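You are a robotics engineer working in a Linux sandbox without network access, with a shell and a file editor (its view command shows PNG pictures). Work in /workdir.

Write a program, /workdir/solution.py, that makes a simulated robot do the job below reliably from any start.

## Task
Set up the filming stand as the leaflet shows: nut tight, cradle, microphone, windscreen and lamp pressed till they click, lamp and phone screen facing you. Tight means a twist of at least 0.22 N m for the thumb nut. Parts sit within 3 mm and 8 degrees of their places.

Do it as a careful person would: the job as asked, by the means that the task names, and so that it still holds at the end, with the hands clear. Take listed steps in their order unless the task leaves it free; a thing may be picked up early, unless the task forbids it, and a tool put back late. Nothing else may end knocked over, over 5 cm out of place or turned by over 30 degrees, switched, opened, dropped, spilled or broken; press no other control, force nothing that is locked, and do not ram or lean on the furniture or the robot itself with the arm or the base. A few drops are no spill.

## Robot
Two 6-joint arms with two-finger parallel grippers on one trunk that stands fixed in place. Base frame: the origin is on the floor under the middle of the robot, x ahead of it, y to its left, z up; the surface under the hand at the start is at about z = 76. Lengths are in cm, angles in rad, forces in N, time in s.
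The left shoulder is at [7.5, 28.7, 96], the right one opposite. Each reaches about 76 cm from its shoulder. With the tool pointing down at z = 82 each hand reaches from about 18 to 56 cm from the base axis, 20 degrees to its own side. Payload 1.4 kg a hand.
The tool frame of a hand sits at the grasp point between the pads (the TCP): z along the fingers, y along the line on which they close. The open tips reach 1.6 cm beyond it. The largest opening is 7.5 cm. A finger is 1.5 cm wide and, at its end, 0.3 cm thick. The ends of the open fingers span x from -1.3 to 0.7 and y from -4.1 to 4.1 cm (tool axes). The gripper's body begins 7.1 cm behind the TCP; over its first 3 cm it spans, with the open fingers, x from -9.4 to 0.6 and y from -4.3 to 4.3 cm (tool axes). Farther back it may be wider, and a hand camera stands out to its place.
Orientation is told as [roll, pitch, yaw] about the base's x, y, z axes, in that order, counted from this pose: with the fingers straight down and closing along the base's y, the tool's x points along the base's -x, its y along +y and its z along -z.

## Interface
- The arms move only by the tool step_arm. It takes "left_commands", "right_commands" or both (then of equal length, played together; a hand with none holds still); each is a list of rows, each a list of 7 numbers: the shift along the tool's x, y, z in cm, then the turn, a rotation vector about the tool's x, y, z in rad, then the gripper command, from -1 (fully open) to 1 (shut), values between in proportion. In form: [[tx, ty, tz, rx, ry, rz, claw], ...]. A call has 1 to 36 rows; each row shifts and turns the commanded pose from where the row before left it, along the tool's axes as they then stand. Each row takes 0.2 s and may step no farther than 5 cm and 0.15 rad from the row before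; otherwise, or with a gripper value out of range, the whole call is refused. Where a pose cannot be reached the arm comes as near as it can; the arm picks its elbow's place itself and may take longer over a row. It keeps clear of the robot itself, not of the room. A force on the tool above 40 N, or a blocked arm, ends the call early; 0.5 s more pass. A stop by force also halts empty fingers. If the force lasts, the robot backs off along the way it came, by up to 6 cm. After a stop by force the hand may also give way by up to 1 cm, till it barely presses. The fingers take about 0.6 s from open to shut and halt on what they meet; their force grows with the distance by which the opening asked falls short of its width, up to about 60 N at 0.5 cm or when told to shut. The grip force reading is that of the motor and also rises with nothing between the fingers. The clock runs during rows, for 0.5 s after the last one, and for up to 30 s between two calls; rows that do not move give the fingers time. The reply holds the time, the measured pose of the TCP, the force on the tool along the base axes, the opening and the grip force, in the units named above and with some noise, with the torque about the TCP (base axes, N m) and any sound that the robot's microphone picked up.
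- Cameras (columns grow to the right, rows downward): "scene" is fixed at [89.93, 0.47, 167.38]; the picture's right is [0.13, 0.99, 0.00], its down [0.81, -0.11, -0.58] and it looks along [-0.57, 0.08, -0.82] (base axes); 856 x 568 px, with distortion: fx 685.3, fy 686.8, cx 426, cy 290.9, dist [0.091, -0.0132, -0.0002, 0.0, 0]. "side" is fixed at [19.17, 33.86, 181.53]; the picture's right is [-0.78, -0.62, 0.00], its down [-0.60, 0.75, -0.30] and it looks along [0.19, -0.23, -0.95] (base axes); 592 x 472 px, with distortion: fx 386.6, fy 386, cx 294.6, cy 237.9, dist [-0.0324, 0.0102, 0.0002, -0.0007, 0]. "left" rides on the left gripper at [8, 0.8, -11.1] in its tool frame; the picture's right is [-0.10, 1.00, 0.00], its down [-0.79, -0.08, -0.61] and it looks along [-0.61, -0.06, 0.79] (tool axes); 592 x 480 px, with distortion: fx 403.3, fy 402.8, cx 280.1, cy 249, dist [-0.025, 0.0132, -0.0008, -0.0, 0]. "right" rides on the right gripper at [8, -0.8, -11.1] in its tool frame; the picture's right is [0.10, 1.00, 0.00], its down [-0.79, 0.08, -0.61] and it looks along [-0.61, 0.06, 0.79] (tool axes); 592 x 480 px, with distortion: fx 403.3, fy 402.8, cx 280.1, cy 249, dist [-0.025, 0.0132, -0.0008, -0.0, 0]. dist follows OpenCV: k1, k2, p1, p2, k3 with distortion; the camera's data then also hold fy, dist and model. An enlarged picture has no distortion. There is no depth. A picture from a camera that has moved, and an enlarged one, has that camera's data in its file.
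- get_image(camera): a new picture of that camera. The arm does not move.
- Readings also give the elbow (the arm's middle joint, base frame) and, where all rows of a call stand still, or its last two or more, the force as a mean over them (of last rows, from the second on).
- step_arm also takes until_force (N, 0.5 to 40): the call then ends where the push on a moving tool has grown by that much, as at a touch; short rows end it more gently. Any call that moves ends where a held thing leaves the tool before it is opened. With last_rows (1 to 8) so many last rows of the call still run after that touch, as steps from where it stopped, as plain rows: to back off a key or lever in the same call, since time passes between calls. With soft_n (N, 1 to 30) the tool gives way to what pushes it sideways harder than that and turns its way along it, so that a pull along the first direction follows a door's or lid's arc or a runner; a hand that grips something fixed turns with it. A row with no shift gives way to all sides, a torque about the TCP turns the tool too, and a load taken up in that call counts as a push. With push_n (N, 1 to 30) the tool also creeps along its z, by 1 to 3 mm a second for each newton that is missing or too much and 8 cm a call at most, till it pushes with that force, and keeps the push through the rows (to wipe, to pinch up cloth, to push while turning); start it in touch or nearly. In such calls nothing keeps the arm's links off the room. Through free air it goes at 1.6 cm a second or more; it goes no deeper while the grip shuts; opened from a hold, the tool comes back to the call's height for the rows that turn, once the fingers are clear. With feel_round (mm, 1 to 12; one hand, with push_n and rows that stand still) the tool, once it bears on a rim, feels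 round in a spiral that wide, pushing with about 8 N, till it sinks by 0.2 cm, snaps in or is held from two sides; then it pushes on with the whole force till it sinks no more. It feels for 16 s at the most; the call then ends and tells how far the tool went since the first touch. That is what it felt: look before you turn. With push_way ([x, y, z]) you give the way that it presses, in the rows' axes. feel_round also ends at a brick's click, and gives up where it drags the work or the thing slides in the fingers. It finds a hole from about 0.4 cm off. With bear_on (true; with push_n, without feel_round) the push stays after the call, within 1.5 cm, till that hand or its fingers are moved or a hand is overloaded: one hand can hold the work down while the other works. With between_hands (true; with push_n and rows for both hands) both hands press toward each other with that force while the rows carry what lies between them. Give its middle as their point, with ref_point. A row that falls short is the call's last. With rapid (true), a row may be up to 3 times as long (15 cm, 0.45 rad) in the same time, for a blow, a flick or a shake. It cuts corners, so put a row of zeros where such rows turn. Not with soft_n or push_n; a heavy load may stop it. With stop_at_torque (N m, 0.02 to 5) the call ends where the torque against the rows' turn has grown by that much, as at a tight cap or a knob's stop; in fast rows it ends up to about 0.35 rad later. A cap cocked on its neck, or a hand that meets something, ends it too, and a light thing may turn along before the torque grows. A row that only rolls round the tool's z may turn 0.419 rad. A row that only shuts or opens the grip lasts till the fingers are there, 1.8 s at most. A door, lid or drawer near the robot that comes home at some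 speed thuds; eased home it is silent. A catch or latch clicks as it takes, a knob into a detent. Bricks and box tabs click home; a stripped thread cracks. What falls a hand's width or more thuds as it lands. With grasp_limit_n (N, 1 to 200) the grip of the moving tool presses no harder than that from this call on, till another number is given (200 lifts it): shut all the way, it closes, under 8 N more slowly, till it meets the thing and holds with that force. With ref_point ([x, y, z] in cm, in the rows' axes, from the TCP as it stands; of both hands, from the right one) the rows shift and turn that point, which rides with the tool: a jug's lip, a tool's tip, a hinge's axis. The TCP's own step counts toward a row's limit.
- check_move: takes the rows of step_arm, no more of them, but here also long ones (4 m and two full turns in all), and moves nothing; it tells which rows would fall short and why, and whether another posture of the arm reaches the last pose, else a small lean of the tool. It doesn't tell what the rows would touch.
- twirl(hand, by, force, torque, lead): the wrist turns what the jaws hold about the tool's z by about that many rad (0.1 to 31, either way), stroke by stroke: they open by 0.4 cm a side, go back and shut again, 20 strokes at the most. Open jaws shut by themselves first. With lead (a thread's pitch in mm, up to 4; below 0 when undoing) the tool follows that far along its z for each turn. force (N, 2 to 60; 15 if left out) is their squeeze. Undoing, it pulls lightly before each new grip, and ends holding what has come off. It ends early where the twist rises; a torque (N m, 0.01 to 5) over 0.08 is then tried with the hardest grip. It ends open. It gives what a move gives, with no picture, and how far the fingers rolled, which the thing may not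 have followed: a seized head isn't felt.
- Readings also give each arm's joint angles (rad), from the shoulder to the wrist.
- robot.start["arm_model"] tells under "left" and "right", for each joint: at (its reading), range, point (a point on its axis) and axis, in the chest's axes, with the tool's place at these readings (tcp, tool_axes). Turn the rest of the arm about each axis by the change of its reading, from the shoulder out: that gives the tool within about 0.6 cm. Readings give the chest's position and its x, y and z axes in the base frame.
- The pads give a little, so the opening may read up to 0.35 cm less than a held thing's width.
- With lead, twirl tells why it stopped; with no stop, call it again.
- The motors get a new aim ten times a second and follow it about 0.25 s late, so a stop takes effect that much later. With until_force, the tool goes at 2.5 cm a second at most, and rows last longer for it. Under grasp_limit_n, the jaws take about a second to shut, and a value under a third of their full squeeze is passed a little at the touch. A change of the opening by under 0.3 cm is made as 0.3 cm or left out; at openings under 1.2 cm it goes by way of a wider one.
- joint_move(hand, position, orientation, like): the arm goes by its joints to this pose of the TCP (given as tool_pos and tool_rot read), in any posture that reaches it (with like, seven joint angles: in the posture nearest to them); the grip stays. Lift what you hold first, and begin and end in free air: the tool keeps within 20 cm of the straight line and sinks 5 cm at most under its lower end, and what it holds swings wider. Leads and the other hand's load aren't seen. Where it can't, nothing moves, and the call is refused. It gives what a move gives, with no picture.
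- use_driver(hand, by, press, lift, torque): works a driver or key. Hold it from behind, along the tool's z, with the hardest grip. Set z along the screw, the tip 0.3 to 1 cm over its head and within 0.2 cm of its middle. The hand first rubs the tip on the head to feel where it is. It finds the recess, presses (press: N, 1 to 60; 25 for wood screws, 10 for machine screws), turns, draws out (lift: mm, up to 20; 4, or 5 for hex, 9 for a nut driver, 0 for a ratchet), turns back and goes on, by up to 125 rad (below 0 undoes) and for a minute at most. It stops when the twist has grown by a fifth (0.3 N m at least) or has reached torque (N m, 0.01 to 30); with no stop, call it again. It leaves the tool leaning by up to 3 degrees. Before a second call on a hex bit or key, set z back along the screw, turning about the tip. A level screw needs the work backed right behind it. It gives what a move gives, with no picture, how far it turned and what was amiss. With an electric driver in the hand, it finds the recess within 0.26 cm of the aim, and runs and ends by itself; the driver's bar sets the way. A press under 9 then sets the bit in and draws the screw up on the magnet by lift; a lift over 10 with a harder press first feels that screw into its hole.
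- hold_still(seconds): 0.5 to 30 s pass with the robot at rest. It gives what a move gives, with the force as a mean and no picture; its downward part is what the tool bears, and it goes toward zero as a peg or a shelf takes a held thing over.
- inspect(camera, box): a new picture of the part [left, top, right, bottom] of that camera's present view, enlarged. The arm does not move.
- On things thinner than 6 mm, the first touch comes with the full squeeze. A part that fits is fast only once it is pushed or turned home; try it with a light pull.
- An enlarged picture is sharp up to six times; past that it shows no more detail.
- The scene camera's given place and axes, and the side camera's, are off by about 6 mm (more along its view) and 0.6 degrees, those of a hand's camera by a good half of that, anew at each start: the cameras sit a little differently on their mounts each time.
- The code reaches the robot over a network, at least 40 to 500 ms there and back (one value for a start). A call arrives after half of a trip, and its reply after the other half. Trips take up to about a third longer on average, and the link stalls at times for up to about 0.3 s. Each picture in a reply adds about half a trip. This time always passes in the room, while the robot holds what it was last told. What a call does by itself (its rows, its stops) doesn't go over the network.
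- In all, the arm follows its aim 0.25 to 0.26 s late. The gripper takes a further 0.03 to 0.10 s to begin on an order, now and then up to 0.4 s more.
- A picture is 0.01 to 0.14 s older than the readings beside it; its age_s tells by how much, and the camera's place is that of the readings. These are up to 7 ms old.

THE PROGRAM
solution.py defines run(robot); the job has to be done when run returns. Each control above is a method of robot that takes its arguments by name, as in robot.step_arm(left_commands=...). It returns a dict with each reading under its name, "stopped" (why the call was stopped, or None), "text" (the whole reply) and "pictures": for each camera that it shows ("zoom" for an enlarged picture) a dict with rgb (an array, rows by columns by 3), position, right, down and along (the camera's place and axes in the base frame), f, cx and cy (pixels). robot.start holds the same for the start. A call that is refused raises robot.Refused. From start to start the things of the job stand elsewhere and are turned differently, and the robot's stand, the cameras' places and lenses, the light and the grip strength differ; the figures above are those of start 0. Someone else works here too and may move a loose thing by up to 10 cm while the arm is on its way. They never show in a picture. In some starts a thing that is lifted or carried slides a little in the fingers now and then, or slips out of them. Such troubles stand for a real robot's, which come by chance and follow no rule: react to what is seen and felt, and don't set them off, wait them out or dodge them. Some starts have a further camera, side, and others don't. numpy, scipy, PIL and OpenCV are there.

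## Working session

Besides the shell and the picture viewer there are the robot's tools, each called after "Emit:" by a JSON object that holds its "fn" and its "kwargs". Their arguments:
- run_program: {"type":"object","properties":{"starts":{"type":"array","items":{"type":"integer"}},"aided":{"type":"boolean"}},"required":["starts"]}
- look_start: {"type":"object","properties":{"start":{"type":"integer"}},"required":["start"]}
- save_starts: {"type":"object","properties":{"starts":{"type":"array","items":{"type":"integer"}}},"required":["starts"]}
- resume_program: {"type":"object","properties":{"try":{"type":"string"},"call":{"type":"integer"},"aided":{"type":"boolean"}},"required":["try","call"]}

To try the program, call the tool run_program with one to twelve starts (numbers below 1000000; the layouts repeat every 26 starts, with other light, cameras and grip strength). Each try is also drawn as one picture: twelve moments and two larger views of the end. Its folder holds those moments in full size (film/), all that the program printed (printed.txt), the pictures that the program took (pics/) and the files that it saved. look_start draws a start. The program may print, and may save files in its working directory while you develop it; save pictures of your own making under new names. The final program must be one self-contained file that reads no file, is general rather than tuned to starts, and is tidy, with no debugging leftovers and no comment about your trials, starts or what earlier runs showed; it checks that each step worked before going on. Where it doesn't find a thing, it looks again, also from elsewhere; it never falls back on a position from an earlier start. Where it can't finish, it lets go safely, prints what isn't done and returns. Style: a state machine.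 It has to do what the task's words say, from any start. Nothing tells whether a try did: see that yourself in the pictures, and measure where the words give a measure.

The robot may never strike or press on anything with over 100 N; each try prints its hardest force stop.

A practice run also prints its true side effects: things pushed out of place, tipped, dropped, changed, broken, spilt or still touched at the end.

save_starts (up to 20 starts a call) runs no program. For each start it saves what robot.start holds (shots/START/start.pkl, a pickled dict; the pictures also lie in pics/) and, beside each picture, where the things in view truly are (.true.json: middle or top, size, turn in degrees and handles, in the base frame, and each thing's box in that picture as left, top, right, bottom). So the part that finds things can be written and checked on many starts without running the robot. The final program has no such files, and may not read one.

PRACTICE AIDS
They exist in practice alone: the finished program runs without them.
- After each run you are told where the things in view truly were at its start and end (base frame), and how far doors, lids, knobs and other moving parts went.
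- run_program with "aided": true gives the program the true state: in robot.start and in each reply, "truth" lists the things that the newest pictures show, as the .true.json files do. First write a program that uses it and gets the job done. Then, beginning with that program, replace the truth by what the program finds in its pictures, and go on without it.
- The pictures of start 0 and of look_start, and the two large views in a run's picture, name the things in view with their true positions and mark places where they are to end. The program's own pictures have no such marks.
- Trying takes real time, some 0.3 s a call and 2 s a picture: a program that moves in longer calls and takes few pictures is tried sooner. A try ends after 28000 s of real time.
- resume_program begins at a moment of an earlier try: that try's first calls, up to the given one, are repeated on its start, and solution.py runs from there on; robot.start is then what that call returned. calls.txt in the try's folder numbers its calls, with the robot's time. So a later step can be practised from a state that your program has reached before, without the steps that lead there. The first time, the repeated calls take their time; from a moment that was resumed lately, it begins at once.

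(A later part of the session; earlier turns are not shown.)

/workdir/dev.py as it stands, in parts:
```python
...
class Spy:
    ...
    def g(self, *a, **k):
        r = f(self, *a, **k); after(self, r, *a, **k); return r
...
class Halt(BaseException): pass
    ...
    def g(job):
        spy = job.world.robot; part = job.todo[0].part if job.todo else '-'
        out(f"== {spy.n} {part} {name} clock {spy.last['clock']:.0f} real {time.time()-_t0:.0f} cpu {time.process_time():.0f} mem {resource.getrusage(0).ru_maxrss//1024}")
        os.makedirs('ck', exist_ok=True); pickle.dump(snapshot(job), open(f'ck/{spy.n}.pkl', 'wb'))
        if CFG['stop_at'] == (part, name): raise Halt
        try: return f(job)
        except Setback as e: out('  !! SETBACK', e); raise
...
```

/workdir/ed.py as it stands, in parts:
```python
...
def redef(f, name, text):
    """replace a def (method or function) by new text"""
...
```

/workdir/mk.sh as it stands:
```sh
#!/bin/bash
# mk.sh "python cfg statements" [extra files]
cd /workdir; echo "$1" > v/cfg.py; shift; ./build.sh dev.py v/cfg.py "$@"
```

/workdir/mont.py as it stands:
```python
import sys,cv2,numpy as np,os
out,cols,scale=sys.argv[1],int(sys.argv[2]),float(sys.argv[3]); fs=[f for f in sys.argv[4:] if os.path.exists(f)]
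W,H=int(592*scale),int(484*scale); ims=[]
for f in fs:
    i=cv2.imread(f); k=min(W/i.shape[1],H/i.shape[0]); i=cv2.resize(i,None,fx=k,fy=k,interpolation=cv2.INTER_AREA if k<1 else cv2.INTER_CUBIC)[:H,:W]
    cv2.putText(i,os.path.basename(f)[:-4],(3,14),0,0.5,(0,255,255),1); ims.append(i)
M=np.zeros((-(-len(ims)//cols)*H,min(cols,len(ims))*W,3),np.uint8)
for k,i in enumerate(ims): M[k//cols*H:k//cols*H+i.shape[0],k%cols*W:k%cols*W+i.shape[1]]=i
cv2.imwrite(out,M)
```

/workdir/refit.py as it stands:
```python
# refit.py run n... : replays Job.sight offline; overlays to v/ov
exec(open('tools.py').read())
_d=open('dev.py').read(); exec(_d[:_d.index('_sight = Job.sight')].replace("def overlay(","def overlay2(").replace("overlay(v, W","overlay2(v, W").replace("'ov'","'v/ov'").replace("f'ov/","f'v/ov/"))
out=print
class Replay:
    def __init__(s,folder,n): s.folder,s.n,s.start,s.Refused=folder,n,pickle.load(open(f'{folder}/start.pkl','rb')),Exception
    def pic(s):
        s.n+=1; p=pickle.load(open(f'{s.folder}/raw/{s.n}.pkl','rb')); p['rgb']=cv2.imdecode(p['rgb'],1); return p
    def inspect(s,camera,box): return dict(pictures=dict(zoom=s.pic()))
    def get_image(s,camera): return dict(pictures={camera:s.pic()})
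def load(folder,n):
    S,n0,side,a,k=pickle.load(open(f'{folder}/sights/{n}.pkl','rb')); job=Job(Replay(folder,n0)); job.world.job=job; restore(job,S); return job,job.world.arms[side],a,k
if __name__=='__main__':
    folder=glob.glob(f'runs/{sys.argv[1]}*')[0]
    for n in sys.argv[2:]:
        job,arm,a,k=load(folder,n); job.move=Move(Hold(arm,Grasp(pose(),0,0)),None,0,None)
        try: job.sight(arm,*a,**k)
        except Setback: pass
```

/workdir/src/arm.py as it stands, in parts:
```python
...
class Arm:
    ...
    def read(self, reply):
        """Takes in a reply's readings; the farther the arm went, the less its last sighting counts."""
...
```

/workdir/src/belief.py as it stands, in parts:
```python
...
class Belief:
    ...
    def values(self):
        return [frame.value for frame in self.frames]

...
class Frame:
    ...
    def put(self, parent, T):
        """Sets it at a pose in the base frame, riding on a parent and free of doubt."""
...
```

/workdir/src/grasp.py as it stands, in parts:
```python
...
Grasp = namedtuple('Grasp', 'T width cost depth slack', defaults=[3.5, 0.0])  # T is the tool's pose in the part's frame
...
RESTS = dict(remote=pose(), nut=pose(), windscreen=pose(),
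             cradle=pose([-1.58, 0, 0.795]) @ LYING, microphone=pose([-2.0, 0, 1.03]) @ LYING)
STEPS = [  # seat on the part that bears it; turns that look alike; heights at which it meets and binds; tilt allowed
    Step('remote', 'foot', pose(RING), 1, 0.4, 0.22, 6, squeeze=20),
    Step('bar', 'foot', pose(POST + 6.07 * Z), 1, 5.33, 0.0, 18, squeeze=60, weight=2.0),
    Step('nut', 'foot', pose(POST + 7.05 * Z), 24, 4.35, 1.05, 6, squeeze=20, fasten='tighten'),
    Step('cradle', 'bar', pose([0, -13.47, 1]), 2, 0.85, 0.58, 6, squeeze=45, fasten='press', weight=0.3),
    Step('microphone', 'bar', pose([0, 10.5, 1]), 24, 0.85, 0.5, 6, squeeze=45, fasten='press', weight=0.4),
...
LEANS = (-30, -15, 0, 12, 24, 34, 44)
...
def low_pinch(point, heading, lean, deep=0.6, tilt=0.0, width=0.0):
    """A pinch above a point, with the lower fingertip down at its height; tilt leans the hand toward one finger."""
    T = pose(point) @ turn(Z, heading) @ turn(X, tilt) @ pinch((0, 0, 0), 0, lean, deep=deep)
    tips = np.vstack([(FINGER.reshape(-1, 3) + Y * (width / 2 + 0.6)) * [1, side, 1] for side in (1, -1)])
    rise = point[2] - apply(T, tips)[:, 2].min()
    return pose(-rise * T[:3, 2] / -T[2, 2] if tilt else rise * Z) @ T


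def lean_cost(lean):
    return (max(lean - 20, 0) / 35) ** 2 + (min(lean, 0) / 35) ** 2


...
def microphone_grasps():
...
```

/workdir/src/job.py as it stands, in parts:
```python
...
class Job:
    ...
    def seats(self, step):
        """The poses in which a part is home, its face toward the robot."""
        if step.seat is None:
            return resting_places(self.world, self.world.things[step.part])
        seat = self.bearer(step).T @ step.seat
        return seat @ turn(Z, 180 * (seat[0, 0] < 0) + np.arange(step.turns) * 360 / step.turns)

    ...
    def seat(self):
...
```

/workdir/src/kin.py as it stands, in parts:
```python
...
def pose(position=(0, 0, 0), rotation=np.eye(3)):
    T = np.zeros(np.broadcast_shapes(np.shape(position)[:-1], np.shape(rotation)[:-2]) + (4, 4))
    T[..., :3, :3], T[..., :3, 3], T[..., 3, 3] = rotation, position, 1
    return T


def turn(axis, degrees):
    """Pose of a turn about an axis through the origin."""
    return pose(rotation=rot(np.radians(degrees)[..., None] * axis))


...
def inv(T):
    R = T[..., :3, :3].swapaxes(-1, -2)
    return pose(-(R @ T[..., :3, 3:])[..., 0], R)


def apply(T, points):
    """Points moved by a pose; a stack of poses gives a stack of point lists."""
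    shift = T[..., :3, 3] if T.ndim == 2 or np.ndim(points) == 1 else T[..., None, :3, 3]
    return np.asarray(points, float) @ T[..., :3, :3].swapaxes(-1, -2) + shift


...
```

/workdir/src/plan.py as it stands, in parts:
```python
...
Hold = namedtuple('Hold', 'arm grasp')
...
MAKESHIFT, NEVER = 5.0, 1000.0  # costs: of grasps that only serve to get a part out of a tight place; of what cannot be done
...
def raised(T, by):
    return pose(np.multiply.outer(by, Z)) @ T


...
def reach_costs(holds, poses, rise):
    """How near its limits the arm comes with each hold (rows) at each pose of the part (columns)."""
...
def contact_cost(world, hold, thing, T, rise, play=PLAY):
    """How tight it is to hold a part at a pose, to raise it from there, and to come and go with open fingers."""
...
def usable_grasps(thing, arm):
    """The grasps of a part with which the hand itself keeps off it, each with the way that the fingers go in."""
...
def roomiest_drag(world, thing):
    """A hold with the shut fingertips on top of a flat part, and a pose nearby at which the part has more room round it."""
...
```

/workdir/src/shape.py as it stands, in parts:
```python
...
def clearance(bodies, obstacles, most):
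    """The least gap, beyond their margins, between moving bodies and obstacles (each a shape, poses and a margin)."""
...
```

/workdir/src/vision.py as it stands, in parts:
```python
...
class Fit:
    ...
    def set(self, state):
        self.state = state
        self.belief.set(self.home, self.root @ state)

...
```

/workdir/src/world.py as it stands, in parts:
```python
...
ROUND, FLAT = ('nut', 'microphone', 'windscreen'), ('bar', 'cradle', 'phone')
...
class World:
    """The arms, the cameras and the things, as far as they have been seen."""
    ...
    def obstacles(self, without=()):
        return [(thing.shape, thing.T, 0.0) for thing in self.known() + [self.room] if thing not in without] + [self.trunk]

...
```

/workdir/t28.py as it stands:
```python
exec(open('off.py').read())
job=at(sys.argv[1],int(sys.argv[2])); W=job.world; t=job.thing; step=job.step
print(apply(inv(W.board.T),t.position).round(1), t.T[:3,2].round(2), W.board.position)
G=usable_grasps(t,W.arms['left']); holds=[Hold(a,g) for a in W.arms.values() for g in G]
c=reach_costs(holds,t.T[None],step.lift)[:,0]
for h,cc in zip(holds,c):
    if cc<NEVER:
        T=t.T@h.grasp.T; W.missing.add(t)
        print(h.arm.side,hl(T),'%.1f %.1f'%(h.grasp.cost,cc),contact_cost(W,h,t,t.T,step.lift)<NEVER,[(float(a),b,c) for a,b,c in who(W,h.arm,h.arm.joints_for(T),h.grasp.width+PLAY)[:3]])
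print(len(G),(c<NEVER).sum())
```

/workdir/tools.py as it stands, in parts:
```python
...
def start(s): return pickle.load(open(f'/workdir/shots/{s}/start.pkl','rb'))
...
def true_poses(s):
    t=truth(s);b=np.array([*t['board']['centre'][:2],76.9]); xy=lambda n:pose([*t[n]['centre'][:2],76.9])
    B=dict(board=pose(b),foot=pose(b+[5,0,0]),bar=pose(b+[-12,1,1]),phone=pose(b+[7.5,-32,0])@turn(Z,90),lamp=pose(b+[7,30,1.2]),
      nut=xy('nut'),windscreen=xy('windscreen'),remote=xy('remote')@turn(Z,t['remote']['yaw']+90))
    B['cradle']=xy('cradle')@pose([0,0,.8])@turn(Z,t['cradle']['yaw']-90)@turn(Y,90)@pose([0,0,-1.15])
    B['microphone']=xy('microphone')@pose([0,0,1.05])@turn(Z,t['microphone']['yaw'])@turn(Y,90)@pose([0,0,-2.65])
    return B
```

View /workdir/runs/044_start99/film.png

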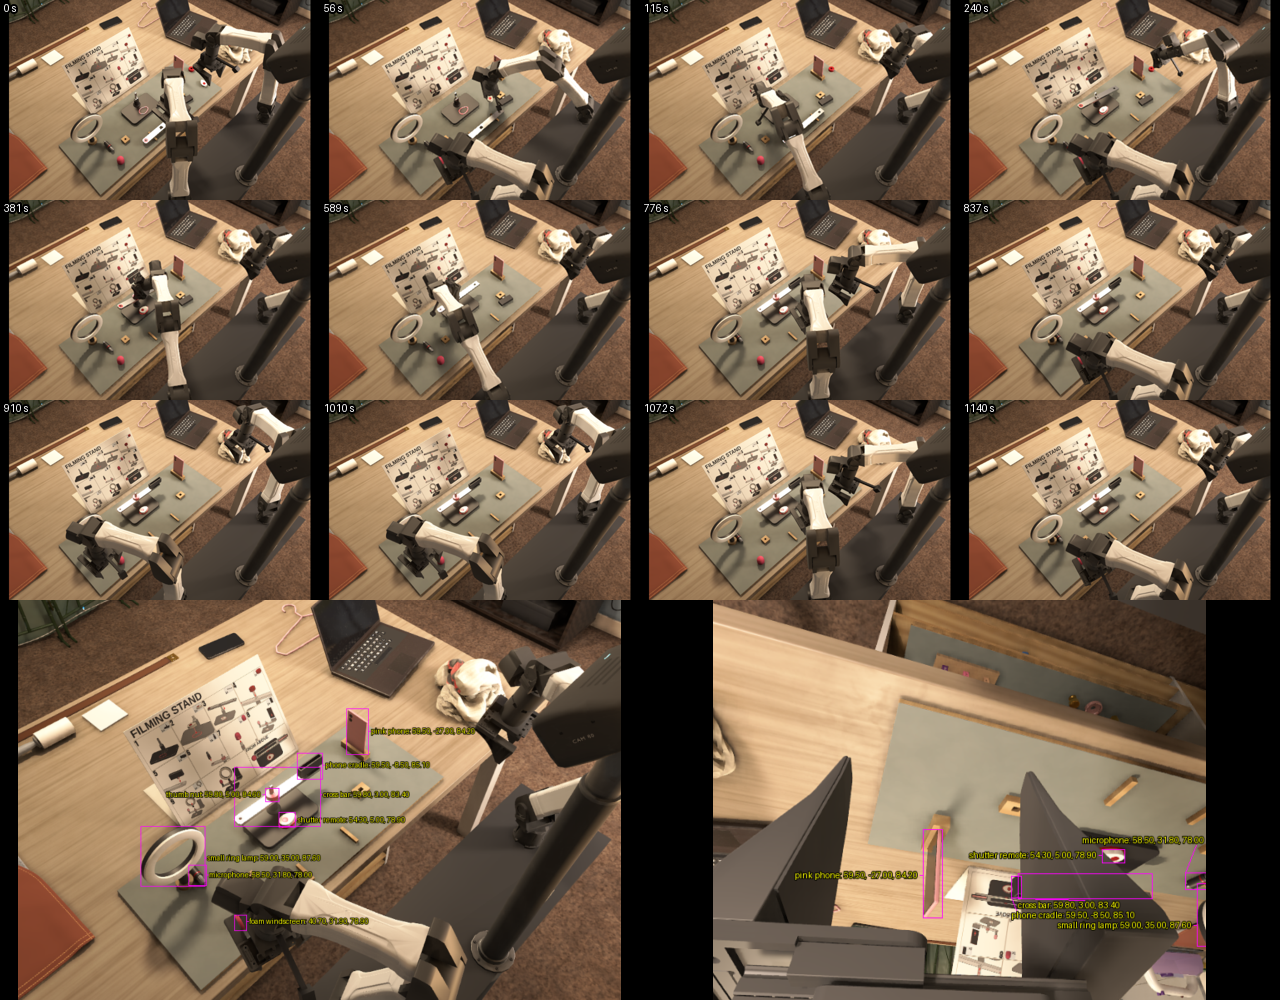

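```bash
cd /workdir && python3 mont.py v/m.png 3 0.8 runs/044_start99/ov/0008_left.jpg runs/044_start99/ov/0388_left.jpg runs/044_start99/ov/0401_left.jpg runs/044_start99/ov/0533_left.jpg runs/044_start99/ov/0533_scene.jpg runs/044_start99/ov/0533_side.jpg 2>&1 | tail -3; ls runs/044_start99/ov | grep -E "^0(38|39|40)"
```

```text
0382_left.jpg
0382_right.jpg
0388_left.jpg
0388_side.jpg
0390_left.jpg
0390_side.jpg
0399_left.jpg
0399_right.jpg
0399_scene.jpg
0399_side.jpg
0401_left.jpg
0401_scene.jpg
```

View /workdir/v/m.png

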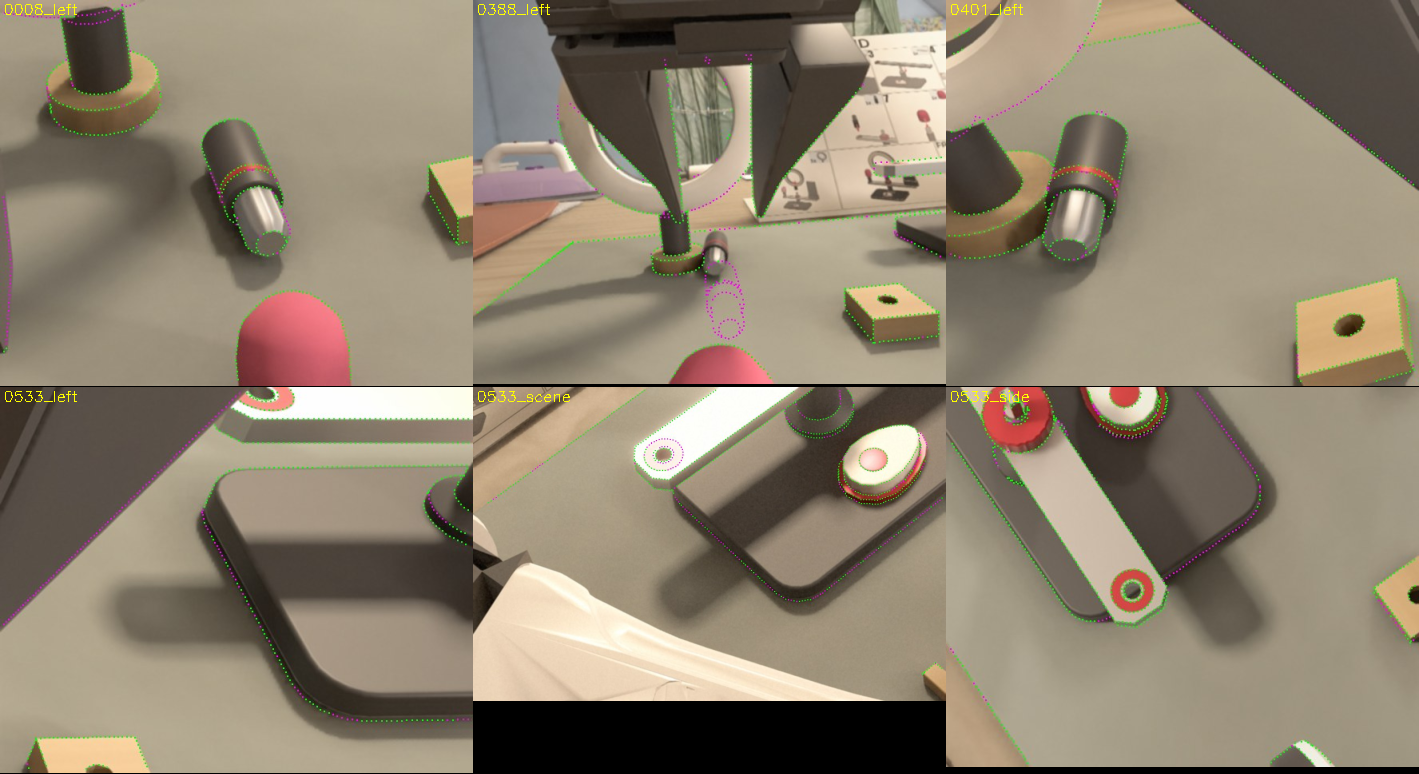

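```bash
cd /workdir && cat t27.py; echo ------; cat t30.py; echo -----; cat par.sh off.py; echo ----; cat ed.py
```

```text
# t27.py part starts : routes from fallen poses
exec(open('tools.py').read())
class Fake: pass
part=sys.argv[1]; G=None
def kinds(W,th,rng):
    B=W.board.T; m=pose(-th.shape.middle); home=apply(inv(B)@th.T,th.shape.middle)*[1,1,0]
    def lay(R,xy,z=0):
        T=pose(xy)@R@m; return B@raised(T,z-apply(T,th.shape.cloud)[:,2].min())
    def free(R,sd,head=180):
        for _ in range(400):
            T=lay(turn(Z,rng.uniform(-head,head))@R,home+rng.normal(0,sd,3)*[1,1,0]); c=apply(inv(B)@T,th.shape.middle)
            if abs(c[0])<16 and abs(c[1])<42 and clearance([(th.shape,raised(T,0.2)[None],0.)],W.obstacles([th]),.5)[0]>0.1: return T
    if part=='bar':
        for s in (1,-1): yield f'lean{s}',lay(turn(Y,28*s),home+[s*3.7,rng.normal(0,2),0])
        yield 'flat',free(pose(),5,15); yield 'flip',lay(turn(Y,180),home+[1,1,0],1.03); yield 'flipflat',free(turn(Y,180),5,15)
        for s in (1,-1): yield f'edge{s}',free(turn(Y,90*s),5,15)
    elif part=='phone':
        for s in (1,-1):
            yield f'lean{s}',lay(turn(Z,90+rng.normal(0,15))@turn(Y,106*s),home+[0,3*s,0]); yield f'flat{s}',free(turn(Y,90*s),8); yield f'flat{s}',free(turn(Y,90*s),8)
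    elif part=='lamp':
        for s in (1,-1,1,-1): yield f'flat{s}',free(turn(Y,90*s),10)
    elif part=='remote':
        yield 'up',free(pose(),6); yield 'flip',free(turn(Y,180),6); yield 'flip',free(turn(Y,180),6)
    else:
        for k,R in enumerate(FALLS[part]*(6//len(FALLS[part]))): yield f'f{k%len(FALLS[part])}',free(R,6)
for s in map(int,sys.argv[2:]):
    if s not in (0,4,6,8,10,5,18,19,20,21,15): continue
    r=Fake(); r.start=start(s); W=World(r); P=true_poses(s); W.missing=set(); W.board.put(None,P['board']); rng=np.random.default_rng(s)
    for n,t in W.things.items(): t.put(W.board,P[n])
    line=f"{s} {P['board'][:2,3].round()}"
    for st in STEPS:
        th=W.things[st.part]; seats=W.things[st.on].T@st.seat@turn(Z,np.arange(st.turns)*360/st.turns)
        if st.part==part:
            G=G or usable_grasps(th,W.arms['left'])
            for name,T in list(kinds(W,th,rng)):
                if T is None: continue
                th.put(W.board,T)
                for slack in (0,.3,.6):
                    R=Route(W,st,[g._replace(slack=g.slack+slack) for g in G],seats,[]); m=R.solve()
                    if m: break
                line+=f' {name}:'+('FAIL'+str(apply(T,th.shape.middle)[:2].round().astype(int).tolist()) if not m else '+'*int(slack/.3))
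                while m: line+=m.hold.arm.side[0].upper()+('^' if m.aloft else '_' if m.onward else ''); m=m.onward
            break
        th.put(W.things[st.on],seats[0])
    print(line,flush=True)
------
# t27.py part starts : routes from fallen poses
exec(open('tools.py').read())
class Fake: pass
part=sys.argv[1]; G=None
def kinds(W,th,rng):
    B=W.board.T; m=pose(-th.shape.middle); home=apply(inv(B)@th.T,th.shape.middle)*[1,1,0]
    def lay(R,xy,z=0):
        T=pose(xy)@R@m; return B@raised(T,z-apply(T,th.shape.cloud)[:,2].min())
    def free(R,sd,head=180):
        for _ in range(400):
            T=lay(turn(Z,rng.uniform(-head,head))@R,home+rng.normal(0,sd,3)*[1,1,0]); c=apply(inv(B)@T,th.shape.middle)
            if abs(c[0])<16 and abs(c[1])<42 and clearance([(th.shape,raised(T,0.2)[None],0.)],W.obstacles([th]),.5)[0]>0.1: return T
    if part=='bar':
        for s in (1,-1): yield f'lean{s}',lay(turn(Y,28*s),home+[s*3.7,rng.normal(0,2),0])
        yield 'flat',free(pose(),5,15); yield 'flip',lay(turn(Y,180),home+[1,1,0],1.03); yield 'flipflat',free(turn(Y,180),5,15)
        for s in (1,-1): yield f'edge{s}',free(turn(Y,90*s),5,15)
    elif part=='phone':
        for s in (1,-1):
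            yield f'lean{s}',lay(turn(Z,90+rng.normal(0,15))@turn(Y,106*s),home+[0,3*s,0]); yield f'flat{s}',free(turn(Y,90*s),8); yield f'flat{s}',free(turn(Y,90*s),8)
    elif part=='lamp':
        for s in (1,-1,1,-1): yield f'flat{s}',free(turn(Y,90*s),10)
    elif part=='remote':
        yield 'up',free(pose(),6); yield 'flip',free(turn(Y,180),6); yield 'flip',free(turn(Y,180),6)
    else:
        h0=home
        for k,R in enumerate(FALLS[part]*(6//len(FALLS[part]))):
            home=h0+rng.uniform(0,.8)*(np.array([7.8,0,0])-h0); yield f'f{k%len(FALLS[part])}',free(R,6)
for s in map(int,sys.argv[2:]):

    r=Fake(); r.start=start(s); W=World(r); P=true_poses(s); W.missing=set(); W.board.put(None,P['board']); rng=np.random.default_rng(s)
    for n,t in W.things.items(): t.put(W.board,P[n])
    line=f"{s} {P['board'][:2,3].round()}"
    for st in STEPS:
        th=W.things[st.part]; seats=W.things[st.on].T@st.seat@turn(Z,np.arange(st.turns)*360/st.turns)
        if st.part==part:
            G=G or usable_grasps(th,W.arms['left'])
            for name,T in list(kinds(W,th,rng)):
                if T is None: continue
                th.put(W.board,T)
                for slack in (0,.3,.6):
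                    R=Route(W,st,[g._replace(slack=g.slack+slack) for g in G],seats,[]); m=R.solve()
                    if m: break
                line+=f' {name}:'+('FAIL'+str(apply(T,th.shape.middle)[:2].round().astype(int).tolist()) if not m else '+'*int(slack/.3))
                while m: line+=m.hold.arm.side[0].upper()+('^' if m.aloft else '_' if m.onward else ''); m=m.onward
            break
        th.put(W.things[st.on],seats[0])
    print(line,flush=True)
-----
#!/bin/bash
export OMP_NUM_THREADS=1 OPENBLAS_NUM_THREADS=1
(timeout 560 python3 "$@" $(seq 0 12) > v/o1.txt 2>&1 &  timeout 560 python3 "$@" $(seq 13 25) > v/o2.txt 2>&1; wait); cat v/o1.txt v/o2.txt
# helpers: job at a checkpoint, offline
exec(open('refit.py').read().split("if __name__")[0])
def at(run,n):
    folder=glob.glob(f'runs/{run}')[0]; job=Job(Replay(folder,n)); job.world.job=job; restore(job,pickle.load(open(f'{folder}/ck/{n}.pkl','rb'))); return job
def who(W,arm,q,width=None):
    held=[t for t in W.known() if t.parent is arm.hand]; bodies=arm.placed(q[None],arm.width if width is None else width)
    bodies+=[(t.shape,bodies[0][1]@t.value,0.) for t in held]; o=arm.partner; res=[]
    obs=list(zip([t.name for t in W.known()+[W.room] if t not in held]+['trunk'],W.obstacles(held)))+[('other',x) for x in o.obstacles(o.q,o.width)]
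    for bn,b in zip('palm f1 f2 upper fore housing load'.split(),bodies):
        for on,ob in obs:
            g=clearance([b],[ob],2.3)[0]
            if g<2.2: res.append((round(g,2),bn,on))
    return sorted(res)
----
def sub(f, a, b, n=1):
    f='/workdir/'+(f if '.' in f else 'src/'+f+'.py'); s=open(f).read(); assert s.count(a)>=1, (f,a); assert n==0 or s.count(a)==n, (f,a,s.count(a)); open(f,'w').write(s.replace(a,b))
def redef(f, name, text):
    """replace a def (method or function) by new text"""
    import re
    f='/workdir/'+(f if '.' in f else 'src/'+f+'.py'); L=open(f).read().split('\n')
    idx=[i for i,l in enumerate(L) if re.match(r'\s*(def|class) '+name+r'\b',l) and (len(l)-len(l.lstrip()))==(len(text)-len(text.lstrip(' ')))]
    assert len(idx)==1,(name,idx); i=idx[0]; ind=len(L[i])-len(L[i].lstrip()); j=i+1
    while j<len(L) and (not L[j].strip() or len(L[j])-len(L[j].lstrip())>ind): j+=1
    while not L[j-1].strip(): j-=1
    open(f,'w').write('\n'.join(L[:i]+text.rstrip('\n').split('\n')+L[j:]))
```

```bash
cd /workdir && cat src/world.py src/hand.py
```

```text
# ---------------------------------------------------------------- the scene

TABLE, BOARD = 76.0, 0.9  # height of the top, and thickness of the board on it
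SHAPES = dict(foot=foot_shape, remote=remote_shape, bar=bar_shape, nut=nut_shape, cradle=cradle_shape,
              microphone=microphone_shape, windscreen=windscreen_shape, phone=phone_shape, lamp=lamp_shape)
HOLDERS = dict(foot=pose([5, 0, 0]), bar=pose([-12, 1, 1]), phone=pose([7.5, -32, 0]) @ turn(Z, 90), lamp=pose([7, 30, 1.2]))
ROUND, FLAT = ('nut', 'microphone', 'windscreen'), ('bar', 'cradle', 'phone')
TWINS = dict(  # turns after which a part looks much the same
    cradle=[half_turn(X, 1.58 * Z)], microphone=[half_turn(X, 2.01 * Z)], phone=[half_turn(X, 7.35 * Z)],
    remote=[half_turn(axis, 0.585 * Z) for axis in (Y, Z)], bar=half_turn(np.eye(3), [0, -2, 0.5]))
SWINGS = [*turn(Y, [-35, 35, -70, 70]), *turn(X, [-25, 25])]  # how a part may have turned in the fingers
Trial = namedtuple('Trial', 'merit fit values covariance')


def headings(thing, rest):
    """The turns about the vertical that tell a lying part's poses apart."""
    return turn(Z, np.arange(0, 360, 360 if thing.name in ROUND and rest[2, 2] > 0.9 else 15))


def room_shape():
    """The table and the leaflet, in the board's frame."""
    leaflet = np.array([at_height(rectangle(depth, 42.6) + [x, 0], z) for x, depth, z in ((30, 19.5, -0.9), (33, 1.0, 28))])
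    return Shape(4.0).solid(box((-20, 60), (-100, 100), (-5, -BOARD))).solid(leaflet)


class World:
    """The arms, the cameras and the things, as far as they have been seen."""

    def __init__(self, robot):
        self.robot, self.belief, self.rng = robot, Belief(), np.random.default_rng(0)
        self.arms = {side: Arm(robot, self.belief, side) for side in HANDS}
        self.arms['right'].partner, self.arms['left'].partner = self.arms.values()
        self.lenses = {side: arm.lens for side, arm in self.arms.items()}
        self.fixed = [name for name in ('scene', 'side') if name in robot.start['pictures']]
        for name in self.fixed:
            picture = robot.start['pictures'][name]
            camera = Frame(self.belief, name, None, camera_pose(picture))
            self.lenses[name] = Lens(picture, camera.loosen([0.6, 0.6, 1.2], 0.6, camera.T))
        self.board = Frame(self.belief, 'board', None, pose([45, 5, TABLE + BOARD]), board_shape())
        self.room = Frame(self.belief, 'room', self.board, shape=room_shape())
        self.things = {name: Frame(self.belief, name, self.board, HOLDERS.get(name, pose()), make())
                       for name, make in SHAPES.items()}
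        self.trunk, self.missing = (trunk_shape(), pose(), 0.0), {self.things[name] for name in RESTS}
        self.first_views, self.distrusted = {}, {thing: [] for thing in self.things.values()}
        self.votes = dict.fromkeys(self.things.values(), math.inf)  # by how much each part's pose is ahead of its twin

    def known(self):
        return [self.board] + [thing for thing in self.things.values() if thing not in self.missing]

    def holder(self, thing):
        return next((arm for arm in self.arms.values() if thing.parent is arm.hand), None)

    def obstacles(self, without=()):
        return [(thing.shape, thing.T, 0.0) for thing in self.known() + [self.room] if thing not in without] + [self.trunk]

    def solids(self):
        return self.known() + [self.room] + [body for arm in self.arms.values() for body in arm.bodies]

    def take(self, name, point=None, radius=0.0):
        """A new view, enlarged round a point if one is given."""
        lens = self.lenses[name]
        if point is not None:
            middle, depth = lens.project(point)
            half = lens.size * max(1 / 12, radius * lens.f / max(depth, 1) / lens.size[1])
            if half[1] < 0.42 * lens.size[1]:
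                middle = np.clip(middle, half, lens.size - half)
                reply = self.robot.inspect(camera=name, box=[int(v) for v in np.r_[middle - half, middle + half]])
                return View(reply['pictures']['zoom'], lens.camera)
        return View(self.robot.get_image(camera=name)['pictures'][name], lens.camera)

    def fit(self, views, bodies, count=3):
        return Fit(self.belief, views, bodies, self.solids()).solve(count)

    def trials(self, frame, bodies, views, doubts, about=None, turned=np.eye(4)):
        """Fits things with ever wider doubts (cm, degrees) of a frame, till the views bear them out; changes nothing."""
        belief, home, covariance, tried = self.belief, self.belief.values(), self.belief.covariance, []
        for shift, degrees in doubts:
            belief.covariance, frame.value = covariance.copy(), frame.value @ turned
            belief.refresh()
            frame.loosen(shift, degrees, about)
            fit = self.fit(views, bodies)
            tried.append(Trial(fit.quality - 0.05 * len(tried), fit, belief.values(), belief.covariance))
            belief.set(home)
            if fit.quality > 0.62:
                break
        belief.covariance = covariance
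        return max(tried, key=lambda trial: trial.merit)

    def adopt(self, trial):
        """Takes up a trial's result if the views bear it out."""
        if trial.fit.quality > 0.3:
            self.belief.covariance = trial.covariance
            self.belief.set(trial.values)
            trial.fit.keep()
        return trial.fit.quality

    def learn(self, view, bodies):
        """Ties a view to things that it shows; where they fit badly, the hand may be off or the foot pushed."""
        arm, foot = self.arms.get(view.camera.name), self.things['foot']
        doubts = [(0, 0), (0.3, 1.0)] if arm and bodies is not arm.fingers else [(0, 0)]
        best = self.trials(arm.hand if arm else view.camera, bodies, [view], doubts)
        if best.fit.share(foot) < 0.45 and best.fit.shares.get(foot, (0, 0))[1] > 25:
            pushed = self.trials(foot, bodies, [view], [([0.8, 0.8, 0], [0, 0, 5])])
            best = pushed if pushed.merit > max(best.merit + 0.08, 0.45) else best
        return self.adopt(best)

    def look(self, cameras, point=None, radius=0.0, without=None):
        """New views, each tied to the things that it shows, but for one that may have moved."""
        views = []
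        for name in cameras:
            own = name in self.arms and point is not None and length(self.arms[name].hand.position - point) < 18
            views.append(self.take(name, None if own else point, radius))
            if own:
                self.learn(views[-1], self.arms[name].fingers)
            self.learn(views[-1], [thing for thing in self.known() if without not in thing.line()])
        return views

    def watchers(self, thing, point, first):
        """The cameras that add the most to a first one's view of a thing round a point, the best first."""
        cloud = apply(thing.T, thing.shape.cloud)
        cloud = cloud[np.argsort(length(cloud - point))[:max(20, (length(cloud - point) < 4).sum())]]
        others, merits = [body for body in self.solids() if body is not thing], {}
        for name, lens in self.lenses.items():
            shown, ray = lens.shows(cloud, others).mean(), point - lens.camera.position
            if name != first and shown > 0.2:
                across = length(np.cross(unit(ray), unit(point - self.lenses[first].camera.position)))
                merits[name] = shown * (0.3 + across) * min(lens.f / length(ray), 8)
        return sorted(merits, key=merits.get, reverse=True)

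    def shown(self, thing, views):
        """The largest share of a thing that one of the views should show."""
        others = [body for body in self.solids() if body is not thing]
        return max(view.shows(apply(thing.T, thing.shape.cloud), others).mean() for view in views)

    def reshape(self, thing):
        """The foam gives in a grip, and springs back."""
        if thing.name == 'windscreen':
            holder = self.holder(thing)
            thing.shape = windscreen_shape(thing.value[1, :3] * (np.clip(0.96 - holder.width / 3.4, 0, 0.5) if holder else 0))

    def measure(self, thing, views, doubts, about=None):
        """Fits a thing anew; gives how well the views bear it out, and whether it turned out to lie end for end."""
        about = pose(apply(thing.T, thing.shape.middle)) if about is None else about
        self.reshape(thing)
        best, turned = self.trials(thing, [thing], views, doubts, about), False
        if self.holder(thing) and len(views) > 1 and best.fit.quality < 0.62:
            shifted = self.trials(thing.parent, [thing], views, [(0.5, 2.0)], about)
            best = shifted if shifted.merit > best.merit + 0.03 else best
            for swing in SWINGS if best.fit.quality < 0.45 else ():
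                swung = self.trials(thing, [thing], views, doubts[-1:], about, inv(thing.value) @ swing @ thing.value)
                best = swung if swung.merit > max(best.merit + 0.15, 0.5) else best
        if thing.name in TWINS and self.votes[thing] < 150:
            twin = max((self.trials(thing, [thing], views, doubts, about, T) for T in TWINS[thing.name]), key=lambda t: t.fit.support(thing))
            votes = self.votes[thing] + best.fit.support(thing) - twin.fit.support(thing)
            turned = votes < -1 and twin.fit.quality > 0.3
            best, self.votes[thing] = (twin, -votes) if turned else (best, max(votes, -1))
        return self.adopt(best), turned

    def find_board(self, views):
        """Searches the table within the arms' reach for the board with the things in its holders."""
        doubts, tried = self.belief.covariance.copy(), []
        for x, y in itertools.product((35, 45, 55), (-9, 0, 9, 18)):
            self.board.put(None, pose([x, y, TABLE + BOARD])).loosen([4, 4, 0.3], [0.1, 0.1, 2])
            fit = self.fit(views[:1], self.known(), 1)
            tried.append((fit.quality, self.board.T))
            fit.drop()
        self.belief.covariance = doubts
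        self.board.put(None, max(tried, key=lambda t: t[0])[1]).loosen([1.5, 1.5, 0.3], [0.1, 0.1, 1])
        if self.learn(views[0], self.known()) < 0.3:
            return False
        for view in views[1:]:
            self.learn(view, self.known())
        for name in HOLDERS:
            self.things[name].loosen([0.06, 0.06, 0.02], [0.3, 0.3, 0.4])
        return True

    def rest(self, thing, T, shift=0.5, degrees=8.0, lean=0.3):
        """Takes a thing to lie about there; a round one on its side is rolled so that its x points down."""
        self.missing.discard(thing)
        if thing.name in ROUND and abs(T[2, 2]) < 0.8:
            T = T @ turn(Z, math.degrees(math.atan2(-T[2, 1], -T[2, 0])))
        about = pose(apply(T, thing.shape.cloud.mean(0)))
        self.reshape(thing.put(self.board, T).loosen([shift, shift, lean / 15], [lean, lean, degrees], about))

    def distrust(self, thing):
        """Takes a thing to be missing, and less likely to be found in the same pose."""
        self.missing.add(thing)
        self.distrusted[thing].append(thing.T)


# ---------------------------------------------------------------- the robot's own shapes

FINGER = np.array([  # sections from root to tip: pad and back on the camera's side, then back and pad on the far side
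    [(0.70, 0.23, -5.20), (0.52, 2.62, -5.56), (-6.73, 1.20, -5.09), (-6.73, 0.34, -5.09)],
    [(0.70, 0.05, -1.50), (0.51, 0.76, -1.07), (-3.30, 0.50, -1.32), (-3.30, 0.10, -1.32)],
    [(0.59, 0.00, 0.35), (0.48, 0.51, 0.42), (-1.87, 0.30, 0.25), (-1.87, 0.01, 0.25)],
    [(0.43, 0.00, 1.66), (0.50, 0.27, 1.69), (-0.61, 0.20, 1.66), (-0.61, 0.01, 1.66)]])
FINGER_ROOT = np.array([[(0.8, 0.3, -7.0), (0.8, 3.0, -7.0), (-9.4, 2.4, -7.0), (-9.4, 0.3, -7.0)],
                        [(0.8, 0.3, -5.7), (0.8, 3.0, -5.7), (-9.4, 2.4, -5.7), (-9.4, 0.3, -5.7)], FINGER[0]])
OPEN = 7.5


def finger_shape(side):
    rings, root = (r[:, ::side] * [1, side, 1] for r in (FINGER, FINGER_ROOT))
    shape = Shape(0.45).loft(rings, METAL, solid=False, creases=False)
    for k in range(len(rings) - 1):
        shape.solid(rings[k:k + 2])
    shape.grain = 1.0
    return shape.solid(root)


def palm_shape(camera):
    """Rail, motor and camera, in the tool's frame."""
    shape = Shape(1.0).solid(box((-9.2, 0.6), (-4.3, 4.3), (-9.0, -7.1))).solid(box((-10.0, -7.0), (-1.8, 1.8), (-12.0, -8.8)))
    shape.solid(rod((-4.4, 0, -8.8), (-4.4, 0, -21.0), 3.2))
    shape.solid(box((-1.1, 1.1), (-1.1, 1.1), (-2.3, -0.1)), camera)
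    return shape.solid(rod((-2, 0, -11.8), apply(camera, -1.8 * Z), 0.6))


def trunk_shape():
    """The plate that bears the arms, and the mast on it."""
    return Shape(2.5).solid(box((-6, 17), (-42, 42), (78, 86))).solid(rod((0, 0, 86), (0, 0, 130), 4.5))


def link_shapes(chain):
    """Upper arm, forearm and wrist housing, where they lie in the arm model's posture."""
    _, shoulder, elbow, pitch = chain.points[:4]
    across, outward = chain.axes[1], unit(chain.points[4] - chain.wrist)
    fore = unit(pitch - elbow)
    upper = Shape(2.5).solid(rod(shoulder, elbow, 4.2))
    forearm = Shape(2.0).solid(rod(elbow + 5 * np.cross(fore, across), pitch, 3.8)).solid(rod(elbow - 4 * across, elbow + 4 * across, 5.5))
    housing = Shape(1.2).solid(rod(pitch - 3.8 * across, pitch + 3.8 * across, 3.5))
    housing.solid(rod(chain.wrist + 3.3 * outward, chain.wrist + 9.5 * outward, 3.3))
    return upper, forearm, housing.solid(rod(pitch, chain.wrist + 5.5 * outward, 3.2))
```

```bash
cd /workdir && cp -r src src_bak12 && cat > t35.py <<'EOF'
# t35.py part starts : is there a first hold after a move by up to 10 cm
exec(open('tools.py').read())
class Fake: pass
part=sys.argv[1]; G=None; N=int(os.environ.get('N',24)); tally={}
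for s in map(int,sys.argv[2:]):
    r=Fake(); r.start=start(s); W=World(r); P=true_poses(s); W.missing=set(); W.board.put(None,P['board']); rng=np.random.default_rng(s)
    for n,t in W.things.items(): t.put(W.board,P[n])
    line=f"{s} {P['board'][:2,3].round()}"
    for st in STEPS:
        th=W.things[st.part]; seats=W.things[st.on].T@st.seat@turn(Z,np.arange(st.turns)*360/st.turns)
        if st.part==part:
            G=G or usable_grasps(th,W.arms['left']); T0=th.T; mid=apply(T0,th.shape.middle); n=0
            while n<N:
                d,a=rng.uniform(4,10),rng.uniform(0,2*np.pi)
                T=pose(mid+[d*np.cos(a),d*np.sin(a),0])@turn(Z,rng.uniform(-25,25))@pose(-mid)@T0; c=apply(inv(W.board.T)@T,th.shape.middle)
                if abs(c[0])>16 or abs(c[1])>42 or clearance([(th.shape,raised(T,0.2)[None],0.)],W.obstacles([th]),.5)[0]<0.0: continue
                n+=1; th.put(W.board,T); res='X'
                for slack in (0,.3,.6):
                    holds=[Hold(arm,g._replace(slack=g.slack+slack)) for arm in W.arms.values() for g in G]
                    cs=reach_costs(holds,T[None],st.lift)[:,0]+[h.grasp.cost for h in holds]
                    if any(contact_cost(W,holds[k],th,T,st.lift)<NEVER for k in np.argsort(cs)[:(cs<NEVER).sum()]): res=str(round(slack/.3)); break
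                if res=='X' and part in FLAT and roomiest_drag(W,th): res='d'
                tally[res]=tally.get(res,0)+1
                if res!='0': line+=f' {res}{c[:2].round().astype(int).tolist()}'
            break
        th.put(W.things[st.on],seats[0])
    print(line,flush=True)
print(tally)
EOF
grep -n "^import\|^from" tools.py | head; for p in microphone; do time ./par.sh t35.py $p; done
```

```text
1:import pickle,json,glob,os,sys,time
0 [42. 10.] 2[9, 19] X[7, 24] 1[10, 16]
1 [42.  5.] X[7, 25] X[9, 23] 2[11, 26]
2 [42. 10.]
3 [42.  0.] 2[10, 24] 2[9, 23] 1[9, 23] 1[-1, 20] X[5, 26]
4 [47. 10.]
5 [37. 15.] X[7, 21] X[6, 24] X[5, 24]
6 [42. -5.] 2[8, 24] 1[7, 15]
7 [47.  5.]
8 [42. 15.] 2[7, 21] 1[9, 19]
9 [47.  5.] X[7, 23] 1[7, 23] X[5, 24] X[6, 34]
10 [52.  0.]
11 [52.  5.]
12 [42.  5.]
{'0': 290, '2': 6, 'X': 10, '1': 6}
13 [42. 10.] 1[6, 18]
14 [52.  0.] 2[-7, 22] 1[5, 23]
15 [47.  0.] X[6, 23] 2[6, 21] X[9, 22] X[7, 22] X[9, 23]
16 [47. 10.] X[5, 26] X[7, 25] 2[9, 12] 1[6, 24]
17 [47. 10.] X[8, 23] 1[9, 19] 2[10, 12]
18 [37.  0.] X[7, 22] 2[7, 24] X[8, 24] 1[7, 24] X[11, 25]
19 [47. -5.] X[6, 25] X[7, 26] 2[8, 22] 2[6, 22] X[8, 24]
20 [42.  0.] X[6, 22] 1[7, 25] X[7, 26] 1[7, 20] X[8, 24] 2[11, 24]
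21 [52.  5.] X[7, 27]
22 [42. -5.] X[6, 23] 2[10, 14] 1[9, 19] 1[10, 21] X[6, 24] X[8, 23] X[6, 24] 2[11, 22]
23 [42. -5.] 2[-3, 24]
24 [37.  0.]
25 [37. 15.] X[7, 22] 1[11, 23] X[8, 27] 1[5, 17] X[8, 24]
{'1': 11, '0': 266, '2': 11, 'X': 24}
real	1m24.633s
user	2m29.481s
sys	0m0.412s
```

```bash
cd /workdir && for p in remote nut cradle windscreen; do echo == $p; N=16 ./par.sh t35.py $p | grep -E "X|d\[|\{" | cut -c1-170; done
```

```text
== remote
{'0': 206, '1': 1, '2': 1}
16 [47. 10.] X[14, -31] X[14, -32]
{'0': 205, '2': 1, 'X': 2}
== nut
0 [42. 10.] X[12, -12] X[9, -13] 2[11, -13]
3 [42.  0.] X[9, -13] X[13, 0] X[13, -1] 1[7, -14] 2[14, 0] 2[10, -13] 1[9, -14] 1[6, -13]
{'X': 5, '0': 192, '2': 4, '1': 7}
16 [47. 10.] X[14, -11] 2[11, -14] X[9, -12] 2[10, -16] 1[10, -18]
17 [47. 10.] X[13, -6] X[13, -14] 1[14, -14] 2[12, -16] X[13, -11]
22 [42. -5.] X[9, -13]
24 [37.  0.] X[9, -11]
{'0': 192, '1': 5, 'X': 7, '2': 4}
== cradle
4 [47. 10.] 2[11, -18] d[13, -27] d[13, -26] d[13, -22] 2[14, -22]
{'0': 201, '1': 2, '2': 2, 'd': 3}
{'0': 208}
== windscreen
{'0': 207, '1': 1}
{'0': 208}
```

```bash
cd /workdir && cat > v/e109.py <<'EOF'
exec(open('/workdir/ed.py').read())
redef('grasp','microphone_grasps','''def microphone_grasps():
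    """Across its body and, where it lies in a tight place, askew or by its head or its plug."""
    lying = inv(RESTS['microphone'])
    for x, heading, lean in itertools.product((-0.6, 0.6, 1.4), (0, 180), (-40, *LEANS)):
        yield Grasp(lying @ low_pinch([x, 0, 0.22], heading, lean, 0.8), 2.06, 0.5 * lean_cost(lean) + 0.3 * abs(x))
    for x, heading, lean, tilt in itertools.product((-0.6, 1.0), (0, 180), (-20, 0, 24), (-18, 18)):
        yield Grasp(lying @ pose(1.03 * Z) @ turn(X, tilt) @ pose(-1.03 * Z) @ low_pinch([x, 0, 0.66], heading, lean, 0.5),
                    2.06, 3.0, slack=0.15)
    for (x, width), heading, askew, lean in itertools.product(((-1.4, 2.06), (0.6, 2.06), (3.2, 1.6)), (0, 180), range(-44, 45, 22), (-20, 0, 24, 44)):
        width = (width + 1.4 * math.sin(math.radians(abs(askew)))) / math.cos(math.radians(askew))
        yield Grasp(lying @ low_pinch([x, 0, 0.22], heading + askew, lean, 0.8), width, 5 + 0.3 * abs(x) + (askew / 22) ** 2)
''')
EOF
python3 v/e109.py && ./mk.sh pass && time ./par.sh t35.py microphone | grep -E "X|d\[|\{" | cut -c1-170; python3 t28.py 044_start99 401 | grep -v "\-[123]\.[0-9]*, 'palm'" | cut -c1-200 | tail -30
```

```text
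0 [42. 10.] X[7, 24]
1 [42.  5.] X[7, 25] 2[9, 23]
3 [42.  0.] 2[10, 24] 1[9, 23] 1[9, 23] X[5, 26]
9 [47.  5.] 1[7, 23] X[6, 34]
{'0': 300, 'X': 4, '2': 4, '1': 4}
15 [47.  0.] X[9, 22] 2[7, 22] X[9, 23]
16 [47. 10.] X[5, 26] X[7, 25] 1[6, 24]
17 [47. 10.] X[8, 23] 1[9, 19] 2[10, 12]
18 [37.  0.] 1[7, 22] 2[7, 24] X[8, 24] 1[7, 24] 1[11, 25]
19 [47. -5.] 2[7, 26] X[8, 24]
20 [42.  0.] 1[6, 22] 1[7, 25] X[7, 26] X[8, 24] 2[11, 24]
22 [42. -5.] X[6, 23] X[6, 24] X[8, 23] X[6, 24]
25 [37. 15.] X[8, 27] X[8, 24]
{'1': 8, '0': 284, 'X': 15, '2': 5}
[ 9.2 26.6  1.1] [-1.    0.05 -0.  ] [50.9   5.52 76.52]
left [56.9 32.9 78.3] h-47 l44 9.2 0.4 False [(-3.16, 'housing', 'lamp'), (-0.77, 'f1', 'lamp'), (-0.67, 'palm', 'lamp')]
left [56.7 32.7 78.3] h-25 l44 6.2 0.3 False [(-1.64, 'housing', 'lamp'), (-0.83, 'f1', 'lamp'), (-0.75, 'palm', 'lamp')]
left [54.1 32.8 78.3] h-25 l44 7.0 0.3 False [(-0.11, 'f1', 'board'), (-0.03, 'housing', 'lamp'), (0.23, 'f1', 'lamp')]
left [54.1 32.3 78.3] h19 l44 7.0 0.2 False [(-0.77, 'palm', 'lamp'), (-0.72, 'f2', 'lamp'), (0.24, 'f1', 'board')]
166 40
real	1m48.316s
user	3m10.829s
sys	0m0.163s
```

```bash
cd /workdir && time ./par.sh t30.py nut | cut -c1-150; cat runs/0{35,36,37,41,44}_*/printed.txt | sort | uniq -c | sort -rn | head -50
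```

```text
0 [42. 10.] f0:L f1:R_L f0:L f1:FAIL[52, -5] f0:R f1:R_R
1 [42.  5.] f0:R f1:+R_R f0:++L f1:R_R f0:L f1:++R_L
2 [42. 10.] f0:R f1:FAIL[54, -4] f0:L f1:++L_L f0:L f1:R_L
3 [42.  0.] f0:R f1:+R_R f0:R f1:R_L f0:R f1:R_L
4 [47. 10.] f0:FAIL[60, 8] f1:R f0:L f1:L f0:L f1:L_L
5 [37. 15.] f0:L f1:R_R f0:L f1:R_R f0:L f1:R
6 [42. -5.] f0:R f1:FAIL[51, -18] f0:R f1:R_L f0:R f1:R
7 [47.  5.] f0:L f1:++R_L f0:L f1:R_L f0:L f1:R_L
8 [42. 15.] f0:L f1:+L_L f0:L f1:++R_R f0:++L f1:R_R
9 [47.  5.] f0:L f1:R f0:L f1:R_L f0:L f1:R
10 [52.  0.] f0:R f1:R_L f0:R f1:R_R f0:R f1:R
11 [52.  5.] f0:R f1:R_L f0:L f1:L f0:L f1:R
12 [42.  5.] f0:R f1:+R_R f0:R f1:R_R f0:R f1:+R_L
13 [42. 10.] f0:L f1:++R_R f0:L f1:R f0:L f1:L_L
14 [52.  0.] f0:++R f1:R_L f0:R_R f1:R_R f0:R f1:R_R
15 [47.  0.] f0:R f1:FAIL[58, -28] f0:++R f1:FAIL[63, -3] f0:R f1:L
16 [47. 10.] f0:FAIL[62, -2] f1:++L_R f0:+R_L f1:FAIL[63, 12] f0:L f1:++R_L
17 [47. 10.] f0:++L f1:L_R f0:R f1:++L_L f0:R f1:FAIL[57, -3]
18 [37.  0.] f0:R f1:R_L f0:L f1:L f0:R f1:R_L
19 [47. -5.] f0:R f1:R_R f0:R f1:R_R f0:R f1:R
20 [42.  0.] f0:R f1:R_L f0:R f1:R f0:R f1:R_L
21 [52.  5.] f0:L f1:FAIL[63, -14] f0:FAIL[63, -7] f1:R_R f0:+R_L f1:R_R
22 [42. -5.] f0:R f1:++L_L f0:R f1:FAIL[55, -5] f0:R f1:R_L
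23 [42. -5.] f0:R f1:L_L f0:R f1:+R_L f0:R f1:R
24 [37.  0.] f0:R f1:R_R f0:+R f1:L f0:R f1:R_L
     46 The stand is set up.
     21 remote: the right hand fell short
     14 microphone: no hold takes it to its place
     11 phone: no hold takes it to its place
      8 cradle: it lies the other way round
      5 nut: it does not show where it was
      4 phone: it did not stay in its place
      3 remote: it does not show where it was
      3 remote: it does not go into its place
      3 phone: the fingers are held up
      3 cradle: it does not show where it was
      3 cradle: it did not click
      2 nut: stopped in row 8 (right hand): the held thing left the tool; the commanded pose is now the measured one
      2 nut: stopped in row 8 (left hand): the held thing left the tool; the commanded pose is now the measured one
      2 nut: stopped in row 21 (left hand): the held thing left the tool; the commanded pose is now the measured one
      2 microphone: it does not show where it was
      2 Not done: remote, bar, nut, cradle, microphone, windscreen, phone, lamp
      1 windscreen: it did not click
      1 remote: stopped in row 29 (right hand): the held thing left the tool; the commanded pose is now the measured one
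      1 phone: stopped in row 21 (right hand): the held thing left the tool; the commanded pose is now the measured one
      1 nut: stopped in row 25 (right hand): the held thing left the tool; the commanded pose is now the measured one
      1 nut: stopped in row 23 (left hand): the held thing left the tool; the commanded pose is now the measured one
      1 nut: stopped in row 18 (left hand): the held thing left the tool; the commanded pose is now the measured one
      1 nut: stopped in row 16 (left hand): the held thing left the tool; the commanded pose is now the measured one
      1 nut: stopped in row 11 (right hand): the held thing left the tool; the commanded pose is now the measured one
      1 microphone: the left hand fell short
      1 microphone: the fingers are held up
      1 cradle: stopped in row 9 (right hand): the held thing left the tool; the commanded pose is now the measured one
      1 cradle: stopped in row 7 (left hand): the held thing left the tool; the commanded pose is now the measured one
      1 cradle: stopped in row 5 (left hand): the held thing left the tool; the commanded pose is now the measured one
      1 cradle: stopped in row 17 (right hand): the held thing left the tool; the commanded pose is now the measured one
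      1 cradle: stopped in row 13 (left hand): the held thing left the tool; the commanded pose is now the measured one
      1 cradle: stopped in row 10 (left hand): the held thing left the tool; the commanded pose is now the measured one
      1 cradle: stopped in row 1 (left hand): the held thing left the tool; the commanded pose is now the measured one
      1 cradle: something is in its way
      1 cradle: no hold takes it to its place
      1 bar: stopped in row 9 (right hand): the held thing left the tool; the commanded pose is now the measured one
      1 bar: stopped in row 9 (left hand): the held thing left the tool; the commanded pose is now the measured one
      1 bar: stopped in row 8 (right hand): the held thing left the tool; the commanded pose is now the measured one
      1 bar: stopped in row 8 (left hand): the held thing left the tool; the commanded pose is now the measured one
      1 Not done: phone, lamp
      1 Not done: microphone, windscreen, phone, lamp
real	9m20.017s
user	18m1.120s
sys	0m1.955s
```

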